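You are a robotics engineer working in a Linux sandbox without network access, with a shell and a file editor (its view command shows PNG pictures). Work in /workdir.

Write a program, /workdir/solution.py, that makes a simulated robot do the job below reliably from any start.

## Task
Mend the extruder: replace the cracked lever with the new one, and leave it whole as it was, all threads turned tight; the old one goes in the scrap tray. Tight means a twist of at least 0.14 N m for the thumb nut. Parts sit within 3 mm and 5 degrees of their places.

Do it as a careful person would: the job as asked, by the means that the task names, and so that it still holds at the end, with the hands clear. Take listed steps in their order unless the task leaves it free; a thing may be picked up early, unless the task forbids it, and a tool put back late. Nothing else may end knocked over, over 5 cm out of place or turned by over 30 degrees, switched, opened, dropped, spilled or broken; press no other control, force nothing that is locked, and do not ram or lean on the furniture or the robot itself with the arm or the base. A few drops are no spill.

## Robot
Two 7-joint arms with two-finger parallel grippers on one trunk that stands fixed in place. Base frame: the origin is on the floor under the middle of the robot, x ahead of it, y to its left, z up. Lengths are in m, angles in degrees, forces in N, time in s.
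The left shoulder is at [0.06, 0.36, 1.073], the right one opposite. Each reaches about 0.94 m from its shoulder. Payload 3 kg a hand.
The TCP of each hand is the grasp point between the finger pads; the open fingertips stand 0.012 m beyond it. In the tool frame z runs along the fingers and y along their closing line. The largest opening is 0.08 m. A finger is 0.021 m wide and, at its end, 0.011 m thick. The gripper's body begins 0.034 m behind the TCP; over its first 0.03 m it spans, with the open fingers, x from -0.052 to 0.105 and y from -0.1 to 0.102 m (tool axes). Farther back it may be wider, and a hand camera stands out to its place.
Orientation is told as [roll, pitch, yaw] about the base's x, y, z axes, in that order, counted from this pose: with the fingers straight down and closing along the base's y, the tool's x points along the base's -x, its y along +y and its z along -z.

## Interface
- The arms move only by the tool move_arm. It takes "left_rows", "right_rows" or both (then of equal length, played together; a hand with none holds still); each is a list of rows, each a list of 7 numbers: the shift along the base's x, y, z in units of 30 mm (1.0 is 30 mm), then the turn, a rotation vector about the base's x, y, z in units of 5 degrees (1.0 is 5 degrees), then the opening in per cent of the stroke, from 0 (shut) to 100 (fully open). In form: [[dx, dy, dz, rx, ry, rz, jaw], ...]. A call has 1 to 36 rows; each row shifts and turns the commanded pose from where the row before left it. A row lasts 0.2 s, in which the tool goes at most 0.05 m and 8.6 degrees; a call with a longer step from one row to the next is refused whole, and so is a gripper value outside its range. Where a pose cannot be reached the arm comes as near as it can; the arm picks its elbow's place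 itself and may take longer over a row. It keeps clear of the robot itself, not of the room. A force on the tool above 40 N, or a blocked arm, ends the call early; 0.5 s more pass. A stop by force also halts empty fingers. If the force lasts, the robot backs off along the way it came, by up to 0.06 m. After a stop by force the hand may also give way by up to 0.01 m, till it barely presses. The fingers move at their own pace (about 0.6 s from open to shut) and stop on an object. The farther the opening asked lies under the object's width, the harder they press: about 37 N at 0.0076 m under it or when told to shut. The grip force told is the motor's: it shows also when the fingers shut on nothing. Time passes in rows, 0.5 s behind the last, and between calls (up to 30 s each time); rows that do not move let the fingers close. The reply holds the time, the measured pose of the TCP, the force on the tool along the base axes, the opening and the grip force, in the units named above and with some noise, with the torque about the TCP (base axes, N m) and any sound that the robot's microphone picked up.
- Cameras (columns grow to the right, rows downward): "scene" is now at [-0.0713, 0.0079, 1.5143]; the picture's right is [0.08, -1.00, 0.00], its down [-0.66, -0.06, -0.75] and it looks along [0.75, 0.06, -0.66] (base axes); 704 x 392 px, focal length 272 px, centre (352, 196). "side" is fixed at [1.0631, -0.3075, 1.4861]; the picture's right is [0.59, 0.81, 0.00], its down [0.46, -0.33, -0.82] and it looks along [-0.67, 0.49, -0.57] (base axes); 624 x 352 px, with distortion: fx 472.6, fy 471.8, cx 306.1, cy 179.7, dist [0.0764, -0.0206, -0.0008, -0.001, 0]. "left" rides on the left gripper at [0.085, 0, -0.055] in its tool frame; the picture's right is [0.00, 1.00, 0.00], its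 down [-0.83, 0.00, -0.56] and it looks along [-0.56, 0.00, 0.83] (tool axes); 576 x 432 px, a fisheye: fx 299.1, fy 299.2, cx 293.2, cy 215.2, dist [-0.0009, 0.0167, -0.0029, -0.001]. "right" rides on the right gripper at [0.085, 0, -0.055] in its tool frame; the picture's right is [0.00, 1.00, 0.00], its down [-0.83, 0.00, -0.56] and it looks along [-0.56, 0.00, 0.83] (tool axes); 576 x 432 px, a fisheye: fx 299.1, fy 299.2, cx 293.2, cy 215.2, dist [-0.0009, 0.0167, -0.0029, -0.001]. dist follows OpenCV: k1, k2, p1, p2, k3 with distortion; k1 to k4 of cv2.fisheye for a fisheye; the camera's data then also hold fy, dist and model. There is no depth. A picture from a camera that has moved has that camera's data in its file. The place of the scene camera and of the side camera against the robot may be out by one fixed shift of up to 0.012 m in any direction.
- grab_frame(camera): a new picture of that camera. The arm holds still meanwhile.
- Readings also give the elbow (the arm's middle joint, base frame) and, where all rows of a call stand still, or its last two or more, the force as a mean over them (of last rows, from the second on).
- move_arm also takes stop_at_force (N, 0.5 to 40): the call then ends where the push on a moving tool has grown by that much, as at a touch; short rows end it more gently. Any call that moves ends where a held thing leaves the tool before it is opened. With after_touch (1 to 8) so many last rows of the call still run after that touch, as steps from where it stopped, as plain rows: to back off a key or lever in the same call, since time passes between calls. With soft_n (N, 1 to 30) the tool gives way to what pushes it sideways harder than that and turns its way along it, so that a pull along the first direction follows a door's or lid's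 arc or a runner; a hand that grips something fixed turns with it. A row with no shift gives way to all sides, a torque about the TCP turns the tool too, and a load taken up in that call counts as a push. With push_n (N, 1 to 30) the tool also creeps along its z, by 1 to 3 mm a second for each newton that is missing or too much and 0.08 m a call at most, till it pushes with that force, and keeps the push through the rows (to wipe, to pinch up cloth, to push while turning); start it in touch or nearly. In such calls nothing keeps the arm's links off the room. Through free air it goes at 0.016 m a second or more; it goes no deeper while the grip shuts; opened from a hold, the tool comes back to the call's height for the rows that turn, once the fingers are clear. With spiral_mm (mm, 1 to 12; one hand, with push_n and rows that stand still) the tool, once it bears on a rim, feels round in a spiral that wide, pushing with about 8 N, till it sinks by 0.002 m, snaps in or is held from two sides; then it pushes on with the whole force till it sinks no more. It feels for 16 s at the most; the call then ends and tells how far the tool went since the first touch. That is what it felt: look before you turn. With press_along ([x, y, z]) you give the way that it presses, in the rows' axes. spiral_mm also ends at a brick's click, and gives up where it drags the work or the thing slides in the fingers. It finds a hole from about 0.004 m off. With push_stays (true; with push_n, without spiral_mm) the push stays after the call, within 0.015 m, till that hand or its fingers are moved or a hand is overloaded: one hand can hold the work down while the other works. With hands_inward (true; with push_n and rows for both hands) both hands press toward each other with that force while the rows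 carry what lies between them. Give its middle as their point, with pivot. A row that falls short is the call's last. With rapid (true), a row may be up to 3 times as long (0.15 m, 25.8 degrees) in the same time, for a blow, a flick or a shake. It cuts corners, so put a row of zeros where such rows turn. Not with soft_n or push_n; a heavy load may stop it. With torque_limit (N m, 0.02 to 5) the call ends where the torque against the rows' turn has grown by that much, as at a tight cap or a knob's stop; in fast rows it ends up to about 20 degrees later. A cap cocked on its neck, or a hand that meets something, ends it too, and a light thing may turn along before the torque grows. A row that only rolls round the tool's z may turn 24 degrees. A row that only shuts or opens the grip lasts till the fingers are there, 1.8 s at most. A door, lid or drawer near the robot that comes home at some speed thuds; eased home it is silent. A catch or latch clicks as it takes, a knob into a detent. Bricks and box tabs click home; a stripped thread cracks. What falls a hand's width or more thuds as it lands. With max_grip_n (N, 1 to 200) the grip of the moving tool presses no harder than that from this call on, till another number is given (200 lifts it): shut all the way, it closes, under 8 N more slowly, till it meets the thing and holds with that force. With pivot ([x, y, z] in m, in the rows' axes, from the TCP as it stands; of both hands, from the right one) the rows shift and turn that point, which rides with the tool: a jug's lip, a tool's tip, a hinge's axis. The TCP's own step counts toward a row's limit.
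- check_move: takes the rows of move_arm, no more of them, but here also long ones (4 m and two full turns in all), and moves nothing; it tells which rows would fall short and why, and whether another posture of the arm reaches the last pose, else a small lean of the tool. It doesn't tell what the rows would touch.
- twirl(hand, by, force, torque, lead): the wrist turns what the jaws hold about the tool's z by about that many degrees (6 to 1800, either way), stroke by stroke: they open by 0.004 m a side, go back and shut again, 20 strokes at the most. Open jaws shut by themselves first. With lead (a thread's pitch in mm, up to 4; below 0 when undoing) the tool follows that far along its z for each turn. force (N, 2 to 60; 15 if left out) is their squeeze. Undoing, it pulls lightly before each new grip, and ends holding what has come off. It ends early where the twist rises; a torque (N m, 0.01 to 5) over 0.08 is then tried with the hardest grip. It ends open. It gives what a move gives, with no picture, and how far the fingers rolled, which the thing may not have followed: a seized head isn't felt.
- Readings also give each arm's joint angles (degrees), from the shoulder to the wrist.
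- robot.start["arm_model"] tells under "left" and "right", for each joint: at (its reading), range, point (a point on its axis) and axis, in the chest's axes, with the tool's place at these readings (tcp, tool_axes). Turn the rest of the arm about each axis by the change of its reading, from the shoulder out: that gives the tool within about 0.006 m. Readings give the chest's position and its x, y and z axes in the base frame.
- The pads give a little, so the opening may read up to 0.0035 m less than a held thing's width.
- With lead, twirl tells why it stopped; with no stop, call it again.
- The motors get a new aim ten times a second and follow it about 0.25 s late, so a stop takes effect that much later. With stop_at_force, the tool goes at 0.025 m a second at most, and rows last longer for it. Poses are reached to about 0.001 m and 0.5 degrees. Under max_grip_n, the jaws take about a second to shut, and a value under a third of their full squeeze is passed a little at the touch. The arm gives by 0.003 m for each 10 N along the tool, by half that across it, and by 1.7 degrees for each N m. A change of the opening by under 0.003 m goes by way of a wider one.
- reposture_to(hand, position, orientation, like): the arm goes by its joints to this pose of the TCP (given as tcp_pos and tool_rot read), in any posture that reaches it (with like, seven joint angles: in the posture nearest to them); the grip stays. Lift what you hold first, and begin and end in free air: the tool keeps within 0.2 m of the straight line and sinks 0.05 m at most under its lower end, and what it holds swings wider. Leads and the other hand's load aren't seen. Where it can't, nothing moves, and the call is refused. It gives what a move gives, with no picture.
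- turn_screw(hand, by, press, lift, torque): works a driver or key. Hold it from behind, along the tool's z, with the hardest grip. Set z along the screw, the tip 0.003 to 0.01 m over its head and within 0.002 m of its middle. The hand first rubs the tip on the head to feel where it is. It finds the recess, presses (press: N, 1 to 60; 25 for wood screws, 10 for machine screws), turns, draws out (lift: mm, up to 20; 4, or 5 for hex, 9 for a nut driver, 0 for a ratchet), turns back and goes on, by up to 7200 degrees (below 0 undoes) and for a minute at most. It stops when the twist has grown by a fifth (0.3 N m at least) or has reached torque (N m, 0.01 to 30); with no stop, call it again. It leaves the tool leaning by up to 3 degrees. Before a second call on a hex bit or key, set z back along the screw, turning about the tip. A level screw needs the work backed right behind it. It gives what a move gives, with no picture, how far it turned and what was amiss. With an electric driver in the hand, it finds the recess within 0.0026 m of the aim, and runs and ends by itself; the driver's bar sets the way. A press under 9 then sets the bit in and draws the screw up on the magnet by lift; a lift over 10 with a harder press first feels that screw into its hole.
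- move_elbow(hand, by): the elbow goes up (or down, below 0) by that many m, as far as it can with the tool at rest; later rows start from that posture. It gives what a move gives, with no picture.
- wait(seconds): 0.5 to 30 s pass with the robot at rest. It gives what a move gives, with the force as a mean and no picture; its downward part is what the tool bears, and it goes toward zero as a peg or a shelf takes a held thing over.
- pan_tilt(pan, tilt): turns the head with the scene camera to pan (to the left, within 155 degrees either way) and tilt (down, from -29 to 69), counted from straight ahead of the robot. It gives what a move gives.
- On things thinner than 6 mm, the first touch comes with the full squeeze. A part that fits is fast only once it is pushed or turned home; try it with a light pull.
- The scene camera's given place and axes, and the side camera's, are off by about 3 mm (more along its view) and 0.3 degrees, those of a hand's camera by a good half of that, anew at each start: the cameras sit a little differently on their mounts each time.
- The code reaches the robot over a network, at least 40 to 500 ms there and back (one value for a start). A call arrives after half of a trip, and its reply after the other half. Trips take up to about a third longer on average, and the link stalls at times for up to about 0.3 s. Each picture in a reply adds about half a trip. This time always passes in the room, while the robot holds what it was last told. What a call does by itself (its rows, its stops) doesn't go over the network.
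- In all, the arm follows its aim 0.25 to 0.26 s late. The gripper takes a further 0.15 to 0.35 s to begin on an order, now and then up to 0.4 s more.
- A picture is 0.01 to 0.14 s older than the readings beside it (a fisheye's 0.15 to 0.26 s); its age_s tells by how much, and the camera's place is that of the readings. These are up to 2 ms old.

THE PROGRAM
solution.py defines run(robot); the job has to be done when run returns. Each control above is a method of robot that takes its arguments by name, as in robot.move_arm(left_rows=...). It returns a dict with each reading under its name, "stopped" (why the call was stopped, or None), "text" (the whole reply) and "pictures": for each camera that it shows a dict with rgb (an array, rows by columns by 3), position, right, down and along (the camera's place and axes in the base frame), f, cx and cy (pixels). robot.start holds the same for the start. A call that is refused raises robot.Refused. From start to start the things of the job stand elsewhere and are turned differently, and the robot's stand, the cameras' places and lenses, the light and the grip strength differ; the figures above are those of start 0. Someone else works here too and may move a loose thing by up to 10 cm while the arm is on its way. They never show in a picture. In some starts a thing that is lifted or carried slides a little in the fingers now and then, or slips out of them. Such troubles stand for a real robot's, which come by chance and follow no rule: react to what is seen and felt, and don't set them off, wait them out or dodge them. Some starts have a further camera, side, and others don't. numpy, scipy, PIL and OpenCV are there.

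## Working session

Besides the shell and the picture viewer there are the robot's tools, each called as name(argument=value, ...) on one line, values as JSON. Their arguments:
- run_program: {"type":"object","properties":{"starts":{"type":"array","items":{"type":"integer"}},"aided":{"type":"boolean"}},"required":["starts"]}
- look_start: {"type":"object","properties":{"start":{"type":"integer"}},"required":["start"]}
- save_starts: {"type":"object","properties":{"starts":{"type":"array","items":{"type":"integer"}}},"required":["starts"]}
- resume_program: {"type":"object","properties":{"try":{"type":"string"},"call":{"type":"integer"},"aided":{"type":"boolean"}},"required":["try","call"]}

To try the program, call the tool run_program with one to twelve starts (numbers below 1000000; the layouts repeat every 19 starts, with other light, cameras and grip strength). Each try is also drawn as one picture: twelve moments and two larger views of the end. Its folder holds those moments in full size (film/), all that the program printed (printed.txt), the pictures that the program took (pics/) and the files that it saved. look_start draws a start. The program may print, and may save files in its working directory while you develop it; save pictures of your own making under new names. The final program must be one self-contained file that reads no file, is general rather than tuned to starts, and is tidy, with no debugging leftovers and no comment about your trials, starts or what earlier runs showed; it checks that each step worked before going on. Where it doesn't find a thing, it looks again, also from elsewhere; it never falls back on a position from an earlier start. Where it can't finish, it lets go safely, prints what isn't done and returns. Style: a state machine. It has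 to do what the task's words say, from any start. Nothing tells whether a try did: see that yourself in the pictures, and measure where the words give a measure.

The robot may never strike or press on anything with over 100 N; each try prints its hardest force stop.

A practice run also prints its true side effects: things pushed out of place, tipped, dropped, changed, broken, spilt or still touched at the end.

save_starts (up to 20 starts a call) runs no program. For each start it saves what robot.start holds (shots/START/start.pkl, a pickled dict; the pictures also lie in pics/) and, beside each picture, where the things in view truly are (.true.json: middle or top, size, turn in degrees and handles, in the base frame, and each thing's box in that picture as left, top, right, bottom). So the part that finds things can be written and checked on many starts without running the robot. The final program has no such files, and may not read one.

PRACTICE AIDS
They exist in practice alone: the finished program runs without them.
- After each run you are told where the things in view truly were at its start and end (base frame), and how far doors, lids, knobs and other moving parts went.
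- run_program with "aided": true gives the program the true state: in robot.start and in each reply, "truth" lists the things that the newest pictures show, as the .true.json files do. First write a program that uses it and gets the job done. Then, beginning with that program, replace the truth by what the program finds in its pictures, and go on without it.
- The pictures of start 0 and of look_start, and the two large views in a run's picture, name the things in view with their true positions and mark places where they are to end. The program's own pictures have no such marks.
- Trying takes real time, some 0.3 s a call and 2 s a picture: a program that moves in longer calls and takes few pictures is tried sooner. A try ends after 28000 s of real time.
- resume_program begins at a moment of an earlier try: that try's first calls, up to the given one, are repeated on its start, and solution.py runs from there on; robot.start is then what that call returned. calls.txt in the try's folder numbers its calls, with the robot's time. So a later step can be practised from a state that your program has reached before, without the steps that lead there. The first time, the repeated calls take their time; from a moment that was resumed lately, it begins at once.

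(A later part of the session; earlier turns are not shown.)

```bash
cd /workdir; cat src/60_worker.py
```

```text
# ---------------------------------------------------------------------------
# Looking, taking, putting and turning
# ---------------------------------------------------------------------------

GUARD, TOUCH = 6.0, 2.0

# The views for calibrating: the wrist's angle, the tool's lean and the cover's distance beyond the TCP.
CLOSE_VIEWS = ((-160, (0, 0, 0), 0.058), (-105, (20, 0, 0), 0.08), (-50, (0, 20, 0), 0.07),
               (5, (-20, 0, 0), 0.08), (55, (0, 0, 0), 0.058))

# A nut looks nearly the same either way up; it is taken for upside down only if that fits clearly better.
UPRIGHT_BONUS = 0.07

NUT_GRIP, NUT_WIDTH, NUT_OPENING = 14 * MM, 19.5 * MM, 25.5 * MM
LONGEST_STROKE, RUNNING_SQUEEZE = 290, 18
SEATING_TWIST, WANTED_TWIST = 0.1, 0.24


class Worker:
    """The two arms at the bench. One works at a time while the other stands aside."""

    def __init__(self, robot):
        self.arms = [Arm(robot, side) for side in ("left", "right")]
        self.arm = self.bench = None
        self.failures = collections.Counter()

    @property
    def load(self):
        return next((part for part in self.bench.parts if part.arm), None) if self.bench else None

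    # -- Getting about --------------------------------------------------------

    def use(self, arm):
        if arm is not self.arm:
            self.rise()
            for other in self.arms:
                if other is not arm:
                    other.park()
            self.arm = arm
        if self.bench and not arm.calibrated:
            self.calibrate()

    def arm_costs(self, part):
        if self.load:
            return {self.arm: 0}
        return {arm: 0.7 * (arm is not self.arm) + 0.7 * (not arm.calibrated) + self.failures[arm, part]
                for arm in self.arms}

    def clear_height(self, tool):
        """The TCP's height at which a hand so turned passes over the extruder with its load."""
        hanging = apply(tool, corners_of(hand_shape(self.arm.opening)))
        if self.load:
            hanging = np.vstack([hanging, apply(tool @ self.load.held, corners_of(self.load.shape))])
        return self.bench.level + TRAVEL_HEIGHT + max(0, tool[2, 3] - hanging[:, 2].min() - 0.02)

    def rise(self, height=0):
        if self.arm and self.bench:
            here = self.arm.tool
            missing = max(height, self.clear_height(here)) - here[2, 3]
            if missing > 4 * MM:
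                self.arm.go(self.arm.within_reach(raised(here, missing)))

    def travel(self, target):
        """Goes up, across and down to a pose."""
        arm, height = self.arm, self.clear_height(target)
        if apart(arm.tool, target) > 0.012 or angle_between(arm.tool, target) > 12:
            self.rise(height)
            arm.raise_elbow()
            arm.go(arm.within_reach(raised(target, max(0, height - target[2, 3]))))
            if target[2, 3] >= height:
                return
        arm.go(target, step=0.015)

    def carry(self, part, target):
        """Takes the tool with its load to a pose, no higher than it must go."""
        arm = self.arm
        for _ in range(3):
            arm.raise_elbow()
            arm.follow(Planner(self.bench, part, {}).carrying_path(target))
            if arm.is_at(target):
                return
        raise Setback(f"the {arm.side} arm did not arrive")

    # -- Looking --------------------------------------------------------------

    def viewpoint(self, arm, point, offset, lean=(0, 0, 0), wrist=None):
        """The easiest tool pose that has a point at about this offset from the TCP, and its cost."""
        offsets = np.array(offset) - [(0, 0, 0), (0.06, 0, 0), (0.12, 0, 0)]
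        tools = np.array([[flat(*point, yaw) @ FINGERS_DOWN @ pose(turn=lean) @ flat(*-offset)
                           for yaw in range(0, 360, 10)] for offset in offsets])
        costs = arm.strain(tools) + np.abs(arm.posture(tools)[0] - (arm.wrist if wrist is None else wrist)) / 90
        costs += [[0], [3], [6]]
        return costs.min(), tools.reshape(-1, 4, 4)[costs.argmin()]

    def view(self, point, offset, lean=(0, 0, 0), wrist=None):
        """A picture of a point by the working arm, or None if it can't get there."""
        cost, tool = self.viewpoint(self.arm, point, np.add(offset, (0, 0.07 * bool(self.load), 0)), lean, wrist)
        if cost == np.inf:
            return None
        if not self.load:
            self.arm.opening = STROKE
        self.travel(tool)
        return self.arm.look()

    def view_by_any_arm(self, point, offset, wrist=None):
        costs = self.arm_costs(None)
        self.use(min(costs, key=lambda arm: 3 * costs[arm] + self.viewpoint(arm, point, offset)[0]))
        return self.view(point, offset, wrist=wrist)

    def calibrate(self):
        """Finds the working arm's camera mount, and the extruder's exact place, from views all round it."""
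        arm, bench = self.arm, self.bench
        top = apply(bench.extruder, (0, 0, 0.07))
        views = CLOSE_VIEWS if arm.wrist < WRIST_MIDDLE else CLOSE_VIEWS[::-1]
        pictures = [self.view(top, (0.02, 0, distance), lean, wrist) for wrist, lean, distance in views]
        pictures = [picture for picture in pictures if picture]
        shape = FRAME + [piece.shifted(*part.seat) for part in bench.parts if part.seat for piece in part.shape]
        known = any(other.calibrated for other in self.arms)
        found = calibrate(arm, pictures, shape, bench.extruder, 0.3 if known else 6) if len(pictures) > 2 else NO_FIT
        if found.quality < SURE:
            raise Setback(f"the {arm.side} camera does not show the extruder clearly")
        arm.calibrated = True
        bench.put_extruder(found.place)

    def survey(self):
        """Looks at the bench from three sides for the loose things and for bare wood."""
        bench = self.bench
        pictures = self.views_round(bench.extruder[:3, 3], (-0.02, 0, 0.23), 3)
        for part in bench.parts:
            if part.lost:
                guesses = [place for picture in pictures for place in bench.candidates(part, picture)[:2]]
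                self.recognise(part, pictures, guesses)
        for picture in pictures:
            bench.note_colours(picture)

    def recognise(self, part, pictures, guesses, spread=LYING, least=SURE):
        """Takes the best of the guesses as the part's place if the pictures bear it out."""
        def fitted(guess):
            ways_up = [guess, guess @ NUT_TURNED_OVER] if part in self.bench.nuts else [guess]
            return max((fit(pictures, part.shape, place, self.bench.scene(part), spread) for place in ways_up),
                       key=lambda entry: entry.quality + UPRIGHT_BONUS * entry.place[2, 2])

        fits = best_first(map(fitted, guesses), least)
        if fits:
            part.lies_at(fits[0].place, self.bench.seat_at(part, fits[0].place))
        return bool(fits)

    def sight(self, part, picture):
        """Looks for a part where it was, then in all of a close picture. It is lost if it isn't there."""
        if not self.recognise(part, [picture], [part.place]):
            part.lose()
            near = [place for place in self.bench.candidates(part, picture) if apart(place, picture.camera) < 0.17]
            self.recognise(part, [picture], near[:3])
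        return not part.lost

    def views_round(self, point, offset, count):
        """Pictures of a point from several sides."""
        wrists = WRIST_MIDDLE + np.linspace(-1, 1, count) * (20 + 30 * count)
        wrists = wrists if self.arm.wrist < WRIST_MIDDLE else wrists[::-1]
        return list(filter(None, [self.view_by_any_arm(point, offset, wrist) for wrist in wrists]))

    def hunt(self, part):
        """Looks for a lost part from place to place and checks each likely one from close by."""
        bench = self.bench
        last = bench.extruder[:3, 3] if part.rest is None else np.r_[part.centre[:2], bench.level]
        around = [apply(bench.extruder, (*spot, 0)) for spot in disc(0, 0, 0.14, 4)]
        for spot in [last] + sorted(around, key=lambda spot: np.linalg.norm(spot - last)):
            pictures = self.views_round(spot, (0, 0, 0.2), 3)
            suspects = bench.suspects(part, pictures, spot) if pictures else []
            for _ in range(2):
                if suspects:
                    point = apply(suspects[0], part.middle)
                    near = [place for place in suspects if np.linalg.norm(apply(place, part.middle) - point) < 0.02]
                    suspects = [place for place in suspects if np.linalg.norm(apply(place, part.middle) - point) >= 0.02]
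                    close = self.views_round(point, (0.04, 0, 0.11), 2)
                    if close and self.examine(part, close, near):
                        return
        raise Setback(f"the {part.name} is nowhere to be seen")

    def examine(self, part, pictures, guesses):
        """Recognises a part as lying flat near one of the guesses, unless it clearly leans."""
        scene = self.bench.scene(part)
        leaning = best_first((fit(pictures, part.shape, guess, scene, ASKEW) for guess in guesses), SURE)[:2]
        level = [self.bench.settled(part, place) for place in guesses + [entry.place for entry in leaning]]
        least = max([SURE] + [entry.quality - 0.08 for entry in leaning])
        return (self.recognise(part, pictures, level, LYING, min(least, PLAIN + 0.1))
                or self.recognise(part, pictures, [entry.place for entry in leaning], ASKEW))

    def check_hold(self, part):
        """Feels and looks how a part sits in the fingers. Gives the picture."""
        arm = self.arm
        picture = arm.look()
        if not arm.holds(part.width):
            raise Setback(f"the {part.name} has slipped out")

        def fitted(slide, spread):
            return fit([picture], part.shape, arm.tool @ slide @ part.held, self.bench.scene(part), spread,
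                       arm.tool, (10, 6, 3, 2, 2))

        best = fitted(np.eye(4), (3, 0.3, 0.5, 0.3, 0.5, 0.5))
        for pitch in (0, 10, -10, 25, -25, 45, -45):
            slid = fitted(pose(turn=(0, pitch, 0)), (4, 0.3, 4, 0.5, 6, 0.7))
            best = slid if slid.quality > best.quality + 0.15 else best
            if best.quality > SURE:
                break
        if best.quality > 0.4:
            part.held = inverse(arm.tool) @ best.place
        return picture

    # -- Taking and putting ---------------------------------------------------

    def take(self, part, move):
        """Looks at a part from just above and lifts it, unless it no longer lies as planned."""
        self.use(move.arm)
        arm, grip, planned = self.arm, move.grip, part.place
        arm.opening = grip.opening
        self.travel(raised(planned @ grip.tool, HOVER))
        if not self.sight(part, arm.look()):
            raise Setback(f"the {part.name} is not where it was")
        target = part.place @ grip.tool
        if apart(target, planned @ grip.tool) > 6 * MM or angle_between(planned, part.place) > 10:
            return
        if apart(target, arm.tool) > 1.5 * MM or angle_between(target, arm.tool) > 2:
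            arm.go(raised(target, HOVER))
        seat = part.seat
        part.lose()  # If the next moves fail they may have shifted it.
        part.mishaps[grip.handle] += 1
        arm.go(target, step=0.005, stop_at_force=GUARD)
        arm.align((0, 0, 0), target[:3, 3], 0.6 * MM)
        ahead, _, below = apply(inverse(arm.tool), target[:3, 3])
        arm.set_fingers(0)
        if not arm.holds(grip.width):
            arm.set_fingers(grip.opening)
            raise Setback(f"the fingers missed the {part.name}")
        part.mishaps[grip.handle] -= 1
        part.goes_into(arm, flat(ahead, 0, below) @ grip.held, grip.width)
        if arm.shift(0.02 * UP, step=0.003 if seat else 0.005, stop_at_force=2 * GUARD):
            if arm.holds(part.width):
                arm.shift((target[2, 3] - arm.tool[2, 3]) * UP, step=0.002, stop_at_force=GUARD)
                self.let_go(part, part.place, self.bench.seat_at(part, part.place))
            raise Setback(f"the {part.name} did not come up")

    def let_go(self, part, place, seat=None):
        """Opens the fingers and rises to where the camera shows the part well."""
        self.arm.set_fingers(part.width + RELEASE)
        part.lies_at(place, seat)
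        self.arm.shift(HOVER * UP, step=0.008)

    def hover(self, part, place, height):
        """Carries a part to above a place and looks at it there. Gives no picture if it has slid by much."""
        planned = part.held
        self.carry(part, raised(place, height) @ inverse(planned))
        picture = self.check_hold(part)
        slid = np.linalg.norm((inverse(planned) - inverse(part.held))[:3, 3])
        return picture if slid < 2.5 * MM and angle_between(planned, part.held) < 4 else None

    def height_over(self, part, place):
        return (apply(part.place, part.key) - apply(place, part.key))[2]

    def sink(self, part, place, depth=1.2 * MM):
        """Lowers a part till it is that near its place or gets no further. True if it is all but there."""
        before, height, touched = np.inf, self.height_over(part, place), True
        while touched and depth < height < before - 0.7 * MM:
            touched = self.arm.shift(-(height + 2 * MM) * UP, step=1.2 * MM, stop_at_force=TOUCH)
            before, height = height, self.height_over(part, place)
        if not self.arm.holds(part.width):
            raise Setback(f"the {part.name} has slipped out")
        return height < depth + 2.3 * MM

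    def put(self, part, place):
        """Sets a hovering part down and sees that it lies there."""
        arm = self.arm
        arm.play(arm.path_to(raised(place, 5 * MM) @ inverse(part.held), 0.004), stop_at_force=TOUCH)
        if not self.sink(part, place):
            self.check_hold(part)
            if not self.sink(part, place) and self.height_over(part, place) > 7 * MM:
                self.bench.rule_out(part.centre)
                raise Setback(f"the {part.name} does not come to rest there")
        floor = flat(*part.centre[:2], self.bench.floor_at(part.centre), yaw_of(place))
        self.let_go(part, floor @ lying(part.shape, part.roll_at(place)))
        self.sight(part, arm.look())

    def lay_down(self, part, place):
        """Lowers the load till something touches and lets go, however it then lies."""
        self.carry(part, raised(place, 0.025) @ inverse(part.held))
        self.arm.shift(-0.04 * UP, step=1.2 * MM, stop_at_force=TOUCH)
        self.let_go(part, part.place)
        part.lose()

    def centre_over(self, part, place):
        """Brings a part to just over its pins."""
        self.arm.go(raised(place, part.entry + 3 * MM) @ inverse(part.held), step=0.004, stop_at_force=GUARD)
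        self.arm.align(apply(part.held, part.key), apply(place, part.key), 0.6 * MM)

    def insert(self, part, seat):
        """Feels a hovering part onto its pins, lets go and sees that it sits."""
        arm, place = self.arm, self.bench.seat_place(seat)
        for _ in range(4):
            self.centre_over(part, place)
            if not self.sink(part, place):
                arm.feel_round()
                self.sink(part, place)
            self.check_hold(part)
            if self.height_over(part, place) < 3.5 * MM:
                self.let_go(part, place, seat)
                if not self.sits(part, [arm.look()]):
                    part.lose()
                    raise Setback(f"the {part.name} is not in its seat")
                return
            arm.shift((part.entry + 4 * MM - self.height_over(part, place)) * UP, step=0.004)
        raise Setback(f"the {part.name} does not go onto its pins")

    def sits(self, part, pictures):
        """True if the pictures show a part in the seat where it should be."""
        found = fit(pictures, part.shape, part.place, self.bench.scene(part), (2, 2, 2, 2, 2, 3))
        return found.quality > SURE - 0.1 and self.bench.seat_at(part, found.place) == part.seat

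    # -- Righting what has fallen badly ---------------------------------------

    def hand_over(self, part, take):
        """Passes a hovering part to the other hand."""
        giver, taker, grip = self.arm, take.arm, take.grip
        try:
            taker.opening = grip.opening
            taker.go(part.place @ grip.tool @ flat(0, 0, -HOVER))
            pictures = [giver.look(), taker.look()]
            found = fit(pictures, part.shape, part.place, [(each.fingers, each.tool) for each in pictures], ASKEW)
            target = (found.place if found.quality > SURE else part.place) @ grip.tool
            taker.go(target @ flat(0, 0, -HOVER))
            taker.go(target, step=0.005, stop_at_force=GUARD)
            taker.set_fingers(0)
            if not taker.holds(grip.width):
                raise Setback(f"the fingers missed the {part.name}")
            part.goes_into(taker, grip.held, grip.width)
            self.arm = taker
        finally:
            idle = giver if self.arm is taker else taker
            idle.set_fingers(min(idle.gap + 2 * RELEASE, STROKE))
            idle.shift(-2 * HOVER * idle.tool[:3, 2])
            idle.park()

    def drag(self, part, arm, tool, shift):
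        """Draws a part along under the shut fingertips and sees where it has got to."""
        self.use(arm)
        arm.opening = 0
        self.travel(raised(tool, 0.008))
        arm.shift(-0.02 * UP, step=1.5 * MM, stop_at_force=TOUCH)
        arm.shift(shift, step=0.003, push_n=4)
        arm.shift(HOVER * UP)
        part.lies_at(flat(*shift) @ part.place)
        part.lose()

    # -- Turning nuts ---------------------------------------------------------

    def reach_for_nut(self, nut, way):
        """Brings the open fingers round a nut on its stud, square to its flats and wound up for a stroke."""
        seat = self.bench.seat_place(nut.seat)
        tools = nut.place @ np.array([flat(0, 0, NUT_GRIP, yaw) for yaw in range(0, 360, 36)]) @ FINGERS_DOWN
        costs = self.arm_costs(nut)
        self.use(min(costs, key=lambda arm: costs[arm] + np.sort(arm.strain(raised(tools, 0.04)))[3]))
        arm = self.arm
        tool = tools[np.argmin(arm.strain(tools) + way * arm.sense * arm.posture(tools)[0] / 50)]
        tool[:2, 3] = seat[:2, 3]
        arm.opening = NUT_OPENING + 2 * MM
        self.travel(raised(tool, 0.018))
        arm.align((0, 0, 0), seat[:3, 3], 1 * MM)
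        arm.go(tool, step=0.005, stop_at_force=GUARD)

    def regrip(self, nut, way, squeeze=200, stroke=LONGEST_STROKE):
        """Opens, winds back by whole flats till there is room for a stroke, and grips the nut again."""
        arm = self.arm
        if arm.opening < NUT_OPENING:
            arm.set_fingers(NUT_OPENING)
        flats = min(arm.room(-way) // 36, math.ceil((stroke - arm.room(way)) / 36))
        if flats > 0 and arm.roll(-way * 36 * flats):
            raise Setback(arm.reply["stopped"])
        risen = np.clip(nut.turned / 360 * LEAD, 0, THREAD_LENGTH)
        error = self.bench.seat_place(nut.seat)[:3, 3] + (NUT_GRIP + risen) * UP - arm.tool[:3, 3]
        if np.linalg.norm(error) > 0.8 * MM:
            arm.shift(error)
        arm.set_fingers(0, squeeze)
        if not arm.holds(NUT_WIDTH):
            arm.set_fingers(NUT_OPENING)
            raise Setback("the fingers missed the thumb nut")

    def stroke(self, nut, way, **options):
        """Turns a nut as far as the wrist goes. True if something stopped it."""
        before = self.arm.wrist
        stopped = self.arm.roll(way * min(self.arm.room(way), LONGEST_STROKE), **options)
        nut.turned += way * abs(self.arm.wrist - before)
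        return stopped

    def unscrew(self, nut):
        """Turns a nut under a light pull till it comes off its stud."""
        self.reach_for_nut(nut, 1)
        arm, seat = self.arm, self.bench.seat_place(nut.seat)
        for _ in range(10):
            self.regrip(nut, 1)
            grip_height = arm.tool[2, 3] - seat[2, 3] - min(nut.turned / 360 * LEAD, THREAD_LENGTH)
            arm.shift(1.5 * MM * UP)
            self.stroke(nut, 1, rest=3)
            if not arm.reply["stopped"] and arm.reading("mean force")[2] < -2:
                arm.shift(-0.9 * MM * UP)
            elif not arm.is_held_back():
                break
        else:
            arm.set_fingers(NUT_OPENING)
            raise Setback("the thumb nut does not come off")
        nut.goes_into(arm, inverse(flat(0, 0, grip_height) @ FINGERS_DOWN), NUT_WIDTH)

    def start_thread(self, nut, seat):
        """Turns a hovering nut onto a stud till the thread holds against a pull."""
        arm, axis = self.arm, self.bench.seat_place(seat)[:3, 3]
        for _ in range(4):
            arm.roll(arm.room(1), STEEPEST_TURN, nut.place[:3, 3])
            place = flat(*axis, yaw_of(nut.place))
            self.centre_over(nut, place)
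            self.sink(nut, place, THREAD_LENGTH + 1 * MM)
            arm.shift(-0.8 * MM * UP)
            nut.turned = THREAD_LENGTH / LEAD * 360
            self.stroke(nut, -1, step=STEEPEST_TURN, axis=nut.place[:3, 3], torque_limit=2 * SEATING_TWIST)
            if arm.is_held_back() and arm.holds(nut.width):
                arm.set_fingers(NUT_OPENING)
                nut.lies_at(flat(*axis, yaw_of(nut.place)), seat)
                return
            self.check_hold(nut)
        raise Setback("the thumb nut does not take its thread")

    def twist_home(self, nut):
        """Turns a nut on in small steps with the hardest grip. True once two steps in a row took enough twist."""
        self.regrip(nut, -1, stroke=90)
        twists = [0]
        while len(twists) < 9:
            self.arm.roll(-7)
            twists.append(self.arm.reading("torque")[2])
            if np.mean(twists[-2:]) >= WANTED_TWIST and min(twists[-2:]) > SEATING_TWIST:
                return True
        return False

    def tighten(self, nut):
        """Runs a nut down with a light grip till it meets its seat, then twists it home."""
        arm = self.arm
        if apart(arm.tool, nut.place) > 2 * MM or arm.tool[2, 3] - nut.place[2, 3] > 0.02 or arm.tool[2, 2] > -0.9997:
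            self.reach_for_nut(nut, -1)
            arm = self.arm
        for _ in range(10):
            self.regrip(nut, -1, RUNNING_SQUEEZE)
            if self.stroke(nut, -1, torque_limit=SEATING_TWIST) and self.twist_home(nut):
                nut.tight, nut.turned = True, 0
                break
        nut.rest = flat(*nut.rest[:3, 3], lean_and_yaw(arm.tool)[1])
        arm.set_fingers(NUT_OPENING)
        arm.shift(HOVER * UP, step=0.008)
        if not nut.tight:
            raise Setback("the thumb nut does not get tight")
```

```bash
cd /workdir; cat src/70_job.py src/40_arm.py
```

```text
# ---------------------------------------------------------------------------
# The job, as a state machine
# ---------------------------------------------------------------------------

class State(enum.Enum):
    FIND_EXTRUDER = "find the extruder"
    SURVEY = "look over the bench"
    UNDO_NUTS = "undo the thumb nuts"
    LIFT_COVER = "lift off the cover"
    SCRAP_OLD_LEVER = "put the cracked lever in the scrap tray"
    FIT_NEW_LEVER = "fit the new lever"
    FIT_COVER = "refit the cover"
    FIT_NUTS = "tighten the thumb nuts"
    INSPECT = "inspect the work"
    RECOVER = "recover"
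    WITHDRAW = "withdraw"
    DONE = "done"


MOST_SETBACKS, MOST_STEPS = 12, 60
NUT_LEAN, DIRECT_ENOUGH = 10, 4.5


class Job:
    """Each state does one checked step and names the next state, which may be itself."""

    def __init__(self, robot):
        self.robot, self.worker = robot, Worker(robot)
        self.bench = self.resumed = self.part = None
        self.setbacks, self.steps = collections.Counter(), collections.Counter()
        self.inspected = False

    def run(self):
        state = State.FIND_EXTRUDER
        while state is not State.DONE:
            self.steps[state] += 1
            try:
                following = getattr(self, state.name.lower())()
            except (Setback, self.robot.Refused) as setback:
                print(f"Setback ({state.value}): {setback}")
                self.setbacks[state] += 1
                self.worker.failures[self.worker.arm, self.part] += 0.5
                following = State.WITHDRAW if state is State.WITHDRAW else State.RECOVER
                if state is not State.RECOVER:
                    self.resumed = state
            if self.setbacks[following] >= MOST_SETBACKS or self.steps[following] >= MOST_STEPS:
                following = State.DONE if following is State.WITHDRAW else State.WITHDRAW
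            if following is not state:
                print(following.value.capitalize())
            state = following
        self.report()

    # -- States ---------------------------------------------------------------

    def find_extruder(self):
        worker = self.worker
        for picture in self.first_pictures():
            place, quality, _ = extruder_in(picture)
            if quality > 0.7:
                self.bench = worker.bench = Bench(place)
                top = raised(place, TRAVEL_HEIGHT) @ FINGERS_DOWN
                worker.use(min(worker.arms, key=lambda arm: arm.posture(top)[1] + worker.failures[arm, None] / 5))
                return State.SURVEY
        raise Setback("the extruder is nowhere to be seen")

    def survey(self):
        self.worker.survey()
        return State.UNDO_NUTS

    def undo_nuts(self):
        nuts = sorted((nut for nut in self.bench.nuts if not self.bench.is_aside(nut)),
                      key=lambda nut: (not nut.arm, bool(nut.seat)))
        if not nuts:
            return State.LIFT_COVER
        self.part = nut = nuts[0]
        if nut.seat:
            self.worker.unscrew(nut)
        else:
            self.set_aside(nut, self.over_studs(NUT_SEATS[:1]), NUT_LEAN)
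        return State.UNDO_NUTS

    def lift_cover(self):
        self.part = cover = self.bench.cover
        if self.bench.is_aside(cover):
            return State.SCRAP_OLD_LEVER
        self.set_aside(cover, [(0, self.bench.seat_place(COVER_SEAT))])
        return State.LIFT_COVER

    def scrap_old_lever(self):
        bench, worker = self.bench, self.worker
        self.part = lever = bench.old_lever
        if bench.in_tray(lever):
            return State.INSPECT if bench.new_lever.seat else State.FIT_NEW_LEVER
        if self.is_known(bench.tray) and self.is_known(lever):
            place = self.bring_towards(lever, bench.places_in_tray())
            picture = place is not None and worker.hover(lever, place, 0.035)
            planned = bench.tray.place
            if picture and worker.sight(bench.tray, picture) and apart(planned, bench.tray.place) < 4 * MM \
                    and angle_between(planned, bench.tray.place) < 5:
                worker.put(lever, bench.tray.place @ inverse(planned) @ place)
        return State.SCRAP_OLD_LEVER

    def fit_new_lever(self):
        return State.FIT_COVER if self.fit(self.bench.new_lever, LEVER_SEAT) else State.FIT_NEW_LEVER

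    def fit_cover(self):
        return State.FIT_NUTS if self.fit(self.bench.cover, COVER_SEAT) else State.FIT_COVER

    def fit_nuts(self):
        bench, worker = self.bench, self.worker
        nuts = sorted((nut for nut in bench.nuts if not nut.tight), key=lambda nut: (not nut.arm, not nut.lost, not nut.seat))
        if not nuts:
            return State.INSPECT
        self.part = nut = nuts[0]
        if nut.seat:
            worker.tighten(nut)
        elif self.is_known(nut):
            seat = next(seat for seat in NUT_SEATS if not bench.in_seat(seat))
            place = self.bring_towards(nut, self.over_studs([seat]), NUT_LEAN)
            if place is not None and worker.hover(nut, place, 0):
                worker.start_thread(nut, seat)
        return State.FIT_NUTS

    def inspect(self):
        bench, worker = self.bench, self.worker
        self.part = None
        for part in (bench.tray, bench.old_lever):
            if not part.lost:
                picture = worker.view_by_any_arm(bench.tray.centre, (0.03, 0, 0.13))
                part.lost = not (picture and worker.sight(part, picture))
        if not bench.in_tray(bench.old_lever):
            return State.SCRAP_OLD_LEVER
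        top = apply(bench.extruder, (0, 0, 0.07))
        pictures = worker.views_round(top, (0.02, 0, 0.06), 2)
        for part in (bench.cover, *bench.nuts):
            if not (pictures and worker.sits(part, pictures)):
                raise Setback(f"the {part.name} is not seen in its seat")
        self.inspected = True
        return State.WITHDRAW

    def recover(self):
        """Notes what has left the fingers and gets the hand into free air."""
        worker = self.worker
        part = worker.load
        if part and not worker.arm.holds(part.width):
            part.lose()
        elif part and worker.arm.is_held_back() and worker.arm.holds(part.width):
            worker.let_go(part, part.place, self.bench.seat_at(part, part.place))
        if worker.arm and worker.bench and not worker.load:
            if worker.arm.opening == 0:
                worker.arm.set_fingers(worker.arm.gap + RELEASE)
            worker.rise()
        return self.resumed

    def withdraw(self):
        worker = self.worker
        if worker.load and worker.arm.holds(worker.load.width):
            self.lay_down(worker.load)
        worker.rise()
        if worker.arm:
            worker.arm.park()
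        return State.DONE

    # -- Steps that several states share --------------------------------------

    def first_pictures(self):
        """The pictures that there are at the start, then new ones from places in front of the robot."""
        if not self.setbacks[State.FIND_EXTRUDER]:
            yield from (Picture(self.robot.start["pictures"][arm.side], arm) for arm in self.worker.arms)
        self.bench = self.worker.bench = None
        for arm in self.worker.arms:
            self.worker.use(arm)
            for x, y, yaw in ((0.42, -0.25, 0), (0.55, -0.3, 0), (0.45, -0.1, 30), (0.45, -0.1, -40)):
                arm.go(flat(*arm.shoulder + (x, y * arm.sense, 0.14), yaw * arm.sense) @ FINGERS_DOWN)
                yield arm.look()

    def is_known(self, part):
        """True if the part's place is known; else it is looked for."""
        if part.lost:
            self.worker.hunt(part)
            return False
        return True

    def over_studs(self, seats):
        return [(0, self.bench.seat_place(seat) @ flat(0, 0, 0.02, yaw)) for seat in seats for yaw in range(0, 360, 36)]

    def planner(self, part):
        return Planner(self.bench, part, self.worker.arm_costs(part))

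    def carry_out(self, part, move):
        """Takes the part or, if it is in the hand, sets it down as planned."""
        if move is None:
            self.right(part)
        elif not part.arm:
            self.worker.take(part, move)
        elif self.worker.hover(part, move.place, 0.025):
            self.worker.put(part, move.place)

    def lay_down(self, part):
        move = self.planner(part).as_held()
        if not move:
            raise Setback(f"there is no room for the {part.name}")
        self.worker.lay_down(part, move.place)

    def right(self, part):
        """One step for a part that is the wrong way up or too close to something for the fingers."""
        worker, planner = self.worker, self.planner(part)
        give, take = planner.hand_over(worker.arms) or (None, None)
        if part.arm and not give:
            self.lay_down(part)
        elif part.arm:
            if worker.hover(part, give.place, 0):
                worker.hand_over(part, take)
        elif give:
            worker.use(take.arm)
            worker.take(part, give)
        else:
            drag = None if part.seat else planner.drag()
            if not drag:
                raise Setback(f"there is no way to move the {part.name}")
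            worker.drag(part, *drag)

    def set_aside(self, part, goals, most_lean=50):
        """One step of moving a part to a free place, if possible one from which it can go on to a goal."""
        if self.is_known(part):
            planner = self.planner(part)
            move = planner.stopover(goals, most_lean)[1] if goals else None
            self.carry_out(part, move or planner.direct(self.bench.free_places(part, planner.arms))[1])

    def bring_towards(self, part, goals, most_lean=50):
        """One step towards a goal. Gives the goal once the part is in the hand and can go right there."""
        planner = self.planner(part)
        cost, move = planner.direct(goals, most_lean=most_lean)
        if part.arm and move:
            return move.place
        if cost > DIRECT_ENOUGH:
            detour, stopover = planner.stopover(goals, most_lean)
            move = stopover if detour < cost else move
        if move:
            self.carry_out(part, move)
        else:
            self.set_aside(part, None)
        return None

    def fit(self, part, seat):
        """One step of fitting a part. True once it sits."""
        self.part = part
        if not part.seat and self.is_known(part):
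            place = self.bring_towards(part, [(0, self.bench.seat_place(seat))])
            if place is not None and self.worker.hover(part, place, part.entry + 0.012):
                self.worker.insert(part, seat)
        return bool(part.seat)

    def report(self):
        bench = self.bench
        undone = [state.value for state, done in (
            (State.SCRAP_OLD_LEVER, bench and bench.in_tray(bench.old_lever)),
            (State.FIT_NEW_LEVER, bench and bench.new_lever.seat),
            (State.FIT_COVER, bench and bench.new_lever.seat and bench.cover.seat),
            (State.FIT_NUTS, bench and all(nut.tight for nut in bench.nuts)),
            (State.INSPECT, self.inspected)) if not done]
        print("Not done: " + "; ".join(undone) if undone else "The extruder is mended.")


def run(robot):
    Job(robot).run()


# ---------------------------------------------------------------------------
# Arms
# ---------------------------------------------------------------------------

STROKE = 0.08
ROW_SHIFT, ROW_TURN, MOST_ROWS = 0.03, 5.0, 36
STEEPEST_TURN, STEEPEST_ROLL = 8.2, 23.5
WRIST_MIDDLE, WRIST_SPAN = -57.0, 147.0
WRIST_BEHIND, WRIST_ASIDE, WRIST_REACH = 0.207, 0.088, 0.714


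class Setback(Exception):
    """A step did not work out."""


def lean_and_yaw(tool):
    """Splits a tool's orientation into a lean from fingers down and the yaw that follows it."""
    axis = np.cross(-UP, tool[:3, 2])
    lean = unit(axis) * math.degrees(math.atan2(np.linalg.norm(axis), -tool[2, 2]))
    yaw = yaw_of(pose(turn=-lean) @ tool @ FINGERS_DOWN)
    return apply(flat(0, 0, 0, -yaw), lean), yaw


class Arm:
    """One arm with its gripper and its camera."""

    def __init__(self, robot, side):
        self.robot, self.side, self.reply = robot, side, robot.start
        self.sense = 1 if side == "left" else -1
        model = robot.start["arm_model"][side]
        self.shoulder = np.dot(model["point"][1], robot.start["chest axes"]) + robot.start["chest position"]
        self.wrist_range = model["range"][6]
        self.opening = STROKE
        self.mount, self.calibrated, self.woods = np.eye(4), False, []

    def reading(self, name):
        return np.array(self.reply[f"{self.side}_{name}"], float)

    @property
    def tool(self):
        turn = Rotation.from_euler("xyz", self.reading("tool_rot"), degrees=True).as_rotvec(degrees=True)
        return pose(self.reading("tcp_pos"), turn) @ FINGERS_DOWN

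    @property
    def gap(self):
        return float(self.reading("finger_gap"))

    @property
    def wrist(self):
        return float(self.reading("joint angles")[6])

    def posture(self, tools):
        """For tool poses: the last joint's angle with the elbow up, and how far the arm is stretched."""
        along, ahead = tools[..., :3, 2], -tools[..., :3, 0]
        flange = tools[..., :3, 3] - WRIST_BEHIND * along - self.shoulder
        forearm = unit(flange * (1, 1, 0)) - 0.3 * UP
        radial = unit(forearm - (forearm * along).sum(-1, keepdims=True) * along)
        angle = np.degrees(np.arctan2((np.cross(ahead, radial) * along).sum(-1), (radial * ahead).sum(-1)))
        wrist = WRIST_MIDDLE + wrap(self.sense * angle - WRIST_MIDDLE)
        return wrist, np.linalg.norm(flange - WRIST_ASIDE * radial, axis=-1)

    def strain(self, tools):
        """How awkward tool poses are for this arm; infinite where it can't take them."""
        wrist, reach = self.posture(tools)
        wound = np.abs(wrist - WRIST_MIDDLE)
        cost = 0.5 * ramp(reach, 0.55, WRIST_REACH) + 2 * ramp(reach, 0.68, WRIST_REACH)
        cost = cost + 0.2 * wound / WRIST_SPAN + 2 * ramp(wound, WRIST_SPAN - 25, WRIST_SPAN)
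        return np.where((reach < WRIST_REACH) & (wound < WRIST_SPAN) & (tools[..., 2, 2] < -0.35), cost, np.inf)

    def within_reach(self, tool):
        """The tool pose, drawn towards the shoulder if the arm is too short for it."""
        excess = max(0, self.posture(tool)[1] - WRIST_REACH)
        return flat(*1.1 * excess * unit((self.shoulder - tool[:3, 3]) * (1, 1, 0))) @ tool

    def room(self, way):
        """How far the wrist can turn anticlockwise (way 1) or clockwise (way -1), seen from above."""
        low, high = self.wrist_range
        return high - 16 - self.wrist if way * self.sense > 0 else self.wrist - low - 20

    def holds(self, width):
        return -2.8 * MM < self.gap - width < 1.8 * MM

    def is_at(self, target):
        return np.linalg.norm((self.tool - target)[:3, 3]) < 5 * MM and angle_between(self.tool, target) < 2

    def play(self, poses, **options):
        """Moves from the first pose through the others, as far as it can reach. True if something stopped the arm."""
        jaw = 100 * self.opening / STROKE
        for first in range(0, len(poses) - 1, MOST_ROWS):
            leg = poses[first:first + MOST_ROWS + 1]
            rows = [np.r_[(end - start)[:3, 3] / ROW_SHIFT, turn_between(start, end) / ROW_TURN, jaw].tolist()
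                    for start, end in zip(leg, leg[1:])]
            self.reply = self.robot.move_arm(**{f"{self.side}_rows": rows}, **options)
            if self.reply["stopped"] or not self.is_at(leg[-1]):
                break
        return bool(self.reply["stopped"])

    def path_to(self, target, step):
        """A straight path that turns the way for which the wrist has room."""
        start = self.tool
        (lean, yaw), (end_lean, end_yaw) = lean_and_yaw(start), lean_and_yaw(target)
        wrist, end_wrist = self.posture(start)[0], self.posture(target)[0]
        swing = wrap(end_yaw - yaw)
        if abs(wrap(end_wrist - wrist)) > 20:
            unwinding = self.sense * (end_wrist - self.wrist)
            swing = unwinding + wrap(swing - unwinding)
        shift = (target - start)[:3, 3]
        turn = abs(swing) + np.linalg.norm(end_lean - lean)
        count = max(1, math.ceil(np.linalg.norm(shift) / step), math.ceil(turn / STEEPEST_TURN))
        between = [flat(*start[:3, 3] + share * shift, yaw + share * swing) @ pose(turn=lean + share * (end_lean - lean))
                   @ FINGERS_DOWN for share in np.arange(1, count) / count]
        return [start, *map(self.within_reach, between), target]

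    def follow(self, poses, **options):
        """Moves by the steps from each pose to the next, through free air."""
        if self.play(poses, **options):
            raise Setback(self.reply["stopped"])

    def go(self, target, step=0.04, **options):
        """Goes to a pose through free air."""
        for _ in range(2):
            self.follow(self.path_to(target, step), **options)
            if self.is_at(target):
                return
        raise Setback(f"the {self.side} arm did not arrive")

    def shift(self, vector, step=0.01, rest=0, **options):
        """Shifts the tool and stands still for `rest` rows. True if something stopped it."""
        count = max(1, math.ceil(np.linalg.norm(vector) / step))
        shares = np.r_[np.linspace(0, 1, count + 1), np.ones(rest)]
        return self.play([flat(*share * np.asarray(vector)) @ self.tool for share in shares], **options)

    def roll(self, angle, step=STEEPEST_ROLL, axis=None, rest=0, **options):
        """Turns about the upright through the TCP or another point. True if something stopped it."""
        start = self.tool
        axis = start[:3, 3] if axis is None else axis
        shares = np.r_[np.linspace(0, 1, max(1, math.ceil(abs(angle) / step)) + 1), np.ones(rest)]
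        return self.play([about(axis, share * angle * UP) @ start for share in shares], **options)

    def align(self, point, over, within):
        """Brings a point that rides with the tool right over a point of the room."""
        for _ in range(2):
            error = (over - apply(self.tool, point)) * (1, 1, 0)
            if np.linalg.norm(error) < within:
                return
            self.shift(error, rest=1)

    def set_fingers(self, opening, squeeze=200):
        self.opening = opening
        self.shift(np.zeros(3), max_grip_n=squeeze)

    def is_held_back(self):
        """Rises a little. True if something holds the tool back."""
        return self.shift(0.008 * UP, step=1.5 * MM, stop_at_force=4)

    def feel_round(self):
        """Presses lightly and moves in a small spiral till what it holds sinks in."""
        self.play([self.tool] * 2, push_n=3, spiral_mm=3)

    def look(self):
        self.reply = self.robot.wait(seconds=0.5)
        return Picture(self.robot.grab_frame(camera=self.side)["pictures"][self.side], self)

    def raise_elbow(self):
        """Frees the wrist's range again if the elbow has sunk to the side."""
        if abs(wrap(self.wrist - self.posture(self.tool)[0])) > 16:
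            self.reply = self.robot.move_elbow(hand=self.side, by=0.1)

    def park(self):
        self.raise_elbow()
        self.go(flat(*self.shoulder + (0.33, 0.04 * self.sense, 0.18)) @ FINGERS_DOWN)
```

```bash
cd /workdir; cat dev/hooks.py dev/gym_nut.py dev/states.py dev/tr.sh; grep -n "plan" runs/025_start64/trace.txt | head -60
```

```text
# ===== practice-only logging =====
import pickle as _pickle, sys as _sys, time as _time
np.set_printoptions(precision=2, suppress=True, linewidth=200)
_trace = open('trace.txt', 'w') if __name__ != '__main__' else None
_print = print
def _say(*a):
    _print(*a, file=_trace); _trace.flush()
def print(*a):
    _say(*a)
    if _sys._getframe(1).f_code.co_name in ('run', 'report') and not str(a[0])[:1] == '#' and str(a[0]).startswith(('Setback', 'Not', 'The ', 'TIME')) and not a[0].endswith('inj'): _print(str(a[0])[:110])
_NAMES = ('thumb nut', 'extruder cover', 'new lever', 'cracked lever', 'scrap tray')
def _six(T): return np.r_[T[:3, 3] * 1000, Rotation.from_matrix(T[:3, :3]).as_rotvec(degrees=True)]
def _stack(skip=2, n=3):
    f, out = _sys._getframe(skip), []
    while f and len(out) < n:
        if f.f_code.co_name not in ('play', '<listcomp>', '<genexpr>', 'call', '<lambda>', 'fitted', 'follow', '_slipping', 'best_first', '_hunt_once'): out.append(f.f_code.co_name)
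        f = f.f_back
    return '<'.join(out)
class _Cap(BaseException): pass
class _Proxy:
    def __init__(s, robot, record=True):
        s.robot, s.start, s.Refused, s.n, s.truth = robot, robot.start, robot.Refused, 0, {}
        s.side = 'left'; s.file = open('log.pkl', 'wb') if record else None
        s.save(('start', None, robot.start))
    def save(s, entry):
        if s.file:
            name, k, r = entry
            if isinstance(r, dict) and r.get('pictures'):
                r = dict(r); r['pictures'] = {c: {**p, 'rgb': cv2.imencode('.png', np.ascontiguousarray(p['rgb']))[1]} for c, p in r['pictures'].items()}
            _pickle.dump((name, k, r), s.file); s.file.flush()
    def __getattr__(s, name):
        def call(**k):
            s.n += 1
            try: r = getattr(s.robot, name)(**k)
            except s.Refused as e:
                s.save((name, k, 'REFUSED ' + str(e))); print(f'#{s.n} REFUSED', name, _stack(), e); raise
            s.save((name, k, r))
            if r.get('time_s', 0) > 2200: raise _Cap()
            side = k.get('hand') or k.get('camera') or ('left' if 'left_rows' in k else 'right' if 'right_rows' in k else getattr(s, 'side', 'left'))
            s.side = side
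            o = f'#{s.n} {r.get("time_s", "")} {side[0].upper()} {_stack()}'
            if name == 'move_arm':
                rows = np.array(k[side + '_rows']); o += f' n{len(rows)} d{rows[:, :3].sum(0) * 30} r{rows[:, 5].sum() * 5:.0f}'
            if side + '_tcp_pos' in r and (name != 'wait' or 'twist' in o):
                g = lambda q: r.get(side + '_' + q)
                o += f' | {np.array(g("tcp_pos")) * 1000} {g("tool_rot")} F{g("mean force") or g("wrist_force")} T{g("torque")[2]} g{g("finger_gap") * 1000:.1f}/{g("gripper_force"):.0f} j3 {g("joint angles")[2]:.0f} j7 {g("joint angles")[6]:.0f}'
            if r.get('stopped'): o += ' STOP ' + r['stopped'][:110]
            o += ''.join(' !' + l[:200] for l in r.get('text', '').split('\n') if 'reach' in l or 'sound' in l or 'heard' in l)
            for t in r.get('truth') or []:
                if t['name'] in _NAMES and 'centre' in t:
                    v = (tuple(t['centre']), t['yaw'], t['tilt']); key = (t['name'], v)
                    if key not in s.truth and (name == 'grab_frame' or r.get('stopped')): o += f'\n      TRUE {t["name"]} {v}'; s.truth[key] = 1
            if name != 'wait' or 'twist' in o: print(o)
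            return r
        return call
_fit, _calibrate, _direct, _stop = fit, calibrate, Planner.direct, Planner.stopover
def fit(pictures, shape, guess, scene, spread, axes=None, reaches=(8, 4, 2, 2)):
    F = _fit(pictures, shape, guess, scene, spread, axes, reaches); place, q, ev = F; who = _stack()
    if not who.startswith(('extruder_in', 'candidates', 'suspects')):
        A = flat(*apply(guess, middle_of(shape))) if axes is None else axes
        print(f'   fit {who} {shape[0].colour} q {q:.2f} e {ev:.1f} at {apply(place, middle_of(shape)) * 1000} yaw {yaw_of(place):.1f} lean {lean_of(place):.1f} moved {_six(inverse(A) @ place @ inverse(guess) @ A)}')
    return F
def calibrate(arm, pictures, shape, guess, spread):
    F = _calibrate(arm, pictures, shape, guess, spread); place, q, _ = F
    print(f'   calibrated {arm.side} q {q:.2f} mount {_six(arm.mount)} extruder {_six(place)} from {_six(guess)}'); return F
def _told(f):
    def g(self, *a, **k):
        t = _time.process_time(); c, m = f(self, *a, **k)
        if _sys._getframe(1).f_code.co_name != 'stopover':
            if m: T = inverse(m.grip.held); l, y = lean_and_yaw(T)
            print(f'   plan {f.__name__} {self.part.name} {_time.process_time() - t:.1f}s cost {c:.1f}', m and f'{m.arm.side} grip {T[:3, 3] * 1000} lean {l} yaw {y:.0f} -> uv {apply(inverse(self.bench.extruder) @ m.place, self.part.middle) * 1000} {wrap(yaw_of(m.place) - yaw_of(self.bench.extruder)):.0f}')
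        return c, m
    return g
Planner.direct, Planner.stopover = _told(_direct), _told(_stop)
_run = run
def run(robot):
    try: _run(_Proxy(robot))
    except _Cap: print('TIME CAP')
    for _ in range(1): print('.')

# ===== practice-only: tumbles a nut again and again =====
import random as _random
_job_init = Job.__init__
def _init(self, robot):
    global _JOB; _JOB = self; _job_init(self, robot); _random.seed(str(robot.start['left_tcp_pos']) + str(robot.start['pictures']['left']['rgb'].sum()))
Job.__init__ = _init
_count, _undo, _thread = [0], Job.undo_nuts, Worker.start_thread
def _undo_one(self):
    if any(self.bench.is_aside(n) for n in self.bench.nuts): return State.FIT_NUTS
    return _undo(self)
Job.undo_nuts = _undo_one
def _tumble(self, nut, seat):
    if _count[0] >= 4: return _thread(self, nut, seat)
    _count[0] += 1; arm = self.arm
    places = self.bench.free_places(nut, [arm])[:300]
    for _ in range(200):
        p = _random.choice(places)[1]
        T = flat(*p[:2, 3], self.bench.level + _random.uniform(0.05, 0.08), _random.uniform(0, 360)) @ FINGERS_DOWN @ pose(turn=(0, _random.uniform(-58, -40), 0))
        if arm.strain(T) < 1.5 and Planner(self.bench, nut, {}).hand_is_clear(T, 0.02, 0.03): break
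    self.carry(nut, T); _print(f'DROP #{self.arm.robot.n + 1}'); _say('DROP')
    arm.set_fingers(0.026); arm.set_fingers(0); raise Setback('inj')
Worker.start_thread = _tumble
Job.inspect = lambda self: State.WITHDRAW
_put = Worker.put
def _put_told(self, part, place):
    _put(self, part, place)
    if lean_of(place) > 5: _print(f'  tipped #{self.arm.robot.n} {lean_of(place):.0f} ->', 'lost' if part.lost else f'{lean_of(part.place):.0f}')
Worker.put = _put_told
_hunt = Worker.hunt
def _hunt_once(self, part):
    try: _hunt(self, part)
    except Setback as e:
        if 'nowhere' in str(e): _print('NOT FOUND', part.name); raise _Cap()
        raise
    uv = apply(inverse(self.bench.extruder) @ part.place, part.middle) * 1000
    _print(f'  found #{self.arm.robot.n} uv {uv.round()} lean {lean_of(part.place):.0f}', part.seat or '')
Worker.hunt = _hunt_once

# ===== practice-only: saves the job's state before each step, and takes it up again =====
import io as _io, os as _os, base64 as _b64, zlib as _zlib
_SAVED = globals().get('_SAVED')
def _globals_by_id():
    return {id(v): k for k, v in globals().items() if isinstance(v, type) and v.__module__ == Job.__module__ or (k.isupper() and isinstance(v, (list, tuple)) and v and not k.startswith('_'))}
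def _dump(job, state):
    names, out = _globals_by_id(), _io.BytesIO()
    class P(_pickle.Pickler):
        def persistent_id(s, o):
            if o is job.robot: return 'robot'
            if isinstance(o, State): return 'State.' + o.name
            return names.get(id(o))
    replies = [a.reply for a in job.worker.arms]
    for a in job.worker.arms: a.reply = {k: v for k, v in a.reply.items() if k != 'pictures'}
    P(out).dump((job.__dict__, state))
    for a, r in zip(job.worker.arms, replies): a.reply = r
    open(f'state_{job.robot.n:04d}.bin', 'wb').write(_zlib.compress(out.getvalue()))
    _say(f'   saved at call {job.robot.n} before {state.name}')
def _load(text, robot):
    class U(_pickle.Unpickler):
        def persistent_load(s, name): return robot if name == 'robot' else eval(name)
    return U(_io.BytesIO(_zlib.decompress(_b64.b64decode(text)))).load()
def _saving(state, f):
    def g(self):
        if getattr(self, '_pending', None):
            following, self._pending = self._pending, None; return following
        if self.bench and _sys._getframe(1).f_code.co_name == 'run': _dump(self, state)
        return f(self)
    return g
for _s in State:
    if _s is not State.DONE: setattr(Job, _s.name.lower(), _saving(_s, getattr(Job, _s.name.lower())))
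if _SAVED:
    def _resumed_init(self, robot):
        global _JOB; _JOB = self
        d, state = _load(_SAVED, robot); self.__dict__.update(d); self._pending = state; robot.n = _CALL
        self.setbacks.clear(); self.worker.failures.clear()
        for part in self.bench.parts:
            part.mishaps = collections.Counter()
            if part in self.bench.nuts: part.rolls = (0, 180, 90, -90)
            part.handles = NUT_HANDLES if part in self.bench.nuts else COVER_HANDLES if part is self.bench.cover else part.handles if part is self.bench.tray else LEVER_HANDLES
    Job.__init__ = _resumed_init
#!/bin/bash
# usage: tr.sh run from to [width]
awk -v a=$2 -v b=$3 '/^#[0-9]+/{n=substr($1,2)+0} n>=a&&n<=b' /workdir/runs/$1/trace.txt | grep -v "go<rise\|look<\|^   saved\|recognise<examine\|examine<hunt\|go<travel<view" | sed 's/; the commanded pose.*//; s/the force on the tool changed by as much as was asked/FORCE/; s/<carry_out//; s/ j3 -\?[0-9]*//; s/  */ /g' | cut -c1-${4:-190}
86:   plan stopover thumb nut 1.2s cost 1.5 left grip [ 0.    0.   14.18] lean [0. 0. 0.] yaw 0 -> uv [-127.35  -56.43    6.  ] 45
117:   plan direct thumb nut 0.1s cost 0.1 left grip [ 0.  0. 14.] lean [0. 0. 0.] yaw 0 -> uv [-30. -16.  99.] 72
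130:   plan direct thumb nut 0.0s cost 0.0 left grip [-0.33  0.   13.86] lean [0. 0. 0.] yaw 0 -> uv [-30. -16.  99.] 72
193:   plan direct thumb nut 0.2s cost inf None
194:   plan stopover thumb nut 37.0s cost inf None
195:   plan direct thumb nut 0.3s cost 28.1 left grip [ 0.   -0.   -5.06] lean [  0. 158.   0.] yaw -90 -> uv [-127.45  -33.8    11.44] -75
207:   plan direct thumb nut 0.0s cost inf None
208:   plan stopover thumb nut 25.1s cost inf None
209:   plan direct thumb nut 0.0s cost 23.8 left grip [ 0.    0.06 -5.18] lean [  0. 158.   0.] yaw -90 -> uv [-127.45  -33.8    11.44] -75
231:   plan direct thumb nut 0.2s cost inf None
232:   plan stopover thumb nut 51.5s cost inf None
233:   plan direct thumb nut 0.7s cost 26.5 left grip [ 0.   -2.51  6.  ] lean [  0. -90.   0.] yaw 90 -> uv [-127.45  -33.8    11.44] -75
246:   plan direct thumb nut 0.0s cost inf None
247:   plan stopover thumb nut 30.8s cost inf None
248:   plan direct thumb nut 0.0s cost 23.4 left grip [ 0.   -3.48  5.76] lean [  0. -90.   0.] yaw 90 -> uv [-127.45  -33.8    11.44] -75
270:   plan direct thumb nut 0.2s cost inf None
271:   plan stopover thumb nut 38.3s cost inf None
272:   plan direct thumb nut 0.5s cost 26.6 left grip [0.   2.51 6.  ] lean [ -0. -90.   0.] yaw -90 -> uv [-138.72  -45.17   11.44] 105
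284:   plan direct thumb nut 0.0s cost inf None
285:   plan stopover thumb nut 40.8s cost inf None
286:   plan direct thumb nut 0.0s cost 23.5 left grip [0.   2.51 6.13] lean [ -0. -90.   0.] yaw -90 -> uv [-138.92    0.08   11.44] 105
308:   plan direct thumb nut 0.1s cost inf None
309:   plan stopover thumb nut 47.0s cost inf None
310:   plan direct thumb nut 0.7s cost 26.6 left grip [ 0.   -2.51  6.  ] lean [  0. -90.   0.] yaw 90 -> uv [-127.45  -33.8    11.44] -75
321:   plan direct thumb nut 0.0s cost inf None
322:   plan stopover thumb nut 32.9s cost inf None
323:   plan direct thumb nut 0.0s cost 23.4 left grip [ 0.   -1.69  5.65] lean [  0. -90.   0.] yaw 90 -> uv [-127.45  -33.8    11.44] -75
345:   plan direct thumb nut 0.2s cost inf None
346:   plan stopover thumb nut 51.4s cost inf None
347:   plan direct thumb nut 0.7s cost 26.6 left grip [0.   2.51 6.  ] lean [ -0. -90.   0.] yaw -90 -> uv [-138.72  -45.17   11.44] 105
359:   plan direct thumb nut 0.0s cost inf None
360:   plan stopover thumb nut 38.1s cost inf None
361:   plan direct thumb nut 0.0s cost 23.5 left grip [0.   2.33 6.12] lean [ -0. -90.   0.] yaw -90 -> uv [-138.92    0.08   11.44] 105
383:   plan direct thumb nut 0.2s cost inf None
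384:   plan stopover thumb nut 48.1s cost inf None
385:   plan direct thumb nut 0.7s cost 26.6 left grip [ 0.   -2.51  6.  ] lean [  0. -90.   0.] yaw 90 -> uv [-127.45  -33.8    11.44] -75
396:   plan direct thumb nut 0.0s cost inf None
397:   plan stopover thumb nut 38.9s cost inf None
398:   plan direct thumb nut 0.0s cost 23.4 left grip [ 0.   -3.42  5.9 ] lean [  0. -90.   0.] yaw 90 -> uv [-127.45  -33.8    11.44] -75
420:   plan direct thumb nut 0.1s cost inf None
421:   plan stopover thumb nut 40.3s cost inf None
422:   plan direct thumb nut 0.7s cost 26.5 left grip [ 0.   -2.51  6.  ] lean [  0. -90.   0.] yaw 90 -> uv [-127.45  -33.8    11.44] -75
433:   plan direct thumb nut 0.0s cost inf None
434:   plan stopover thumb nut 30.6s cost inf None
435:   plan direct thumb nut 0.0s cost 23.4 left grip [ 0.   -2.39  6.35] lean [  0. -90.   0.] yaw 90 -> uv [-127.45  -33.8    11.44] -75
456:   plan direct thumb nut 0.2s cost inf None
457:   plan stopover thumb nut 40.1s cost inf None
458:   plan direct thumb nut 0.6s cost 26.5 left grip [ 0.   -2.51  6.  ] lean [  0. -90.   0.] yaw 90 -> uv [-127.45  -33.8    11.44] -75
469:   plan direct thumb nut 0.0s cost inf None
470:   plan stopover thumb nut 34.6s cost inf None
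471:   plan direct thumb nut 0.0s cost 23.4 left grip [ 0.   -1.81  6.05] lean [  0. -90.   0.] yaw 90 -> uv [-127.45  -33.8    11.44] -75
493:   plan direct thumb nut 0.2s cost inf None
494:   plan stopover thumb nut 43.4s cost inf None
495:   plan direct thumb nut 0.6s cost 26.5 left grip [ 0.   -2.51  6.  ] lean [  0. -90.   0.] yaw 90 -> uv [-127.45  -33.8    11.44] -75
508:   plan direct thumb nut 0.0s cost inf None
509:   plan stopover thumb nut 34.0s cost inf None
510:   plan direct thumb nut 0.0s cost 23.4 left grip [ 0.   -3.47  5.72] lean [  0. -90.   0.] yaw 90 -> uv [-127.45  -33.8    11.44] -75
532:   plan direct thumb nut 0.2s cost inf None
533:   plan stopover thumb nut 43.0s cost inf None
534:   plan direct thumb nut 0.5s cost 26.6 left grip [0.   2.51 6.  ] lean [ -0. -90.   0.] yaw -90 -> uv [-138.72  -45.17   11.44] 105
```

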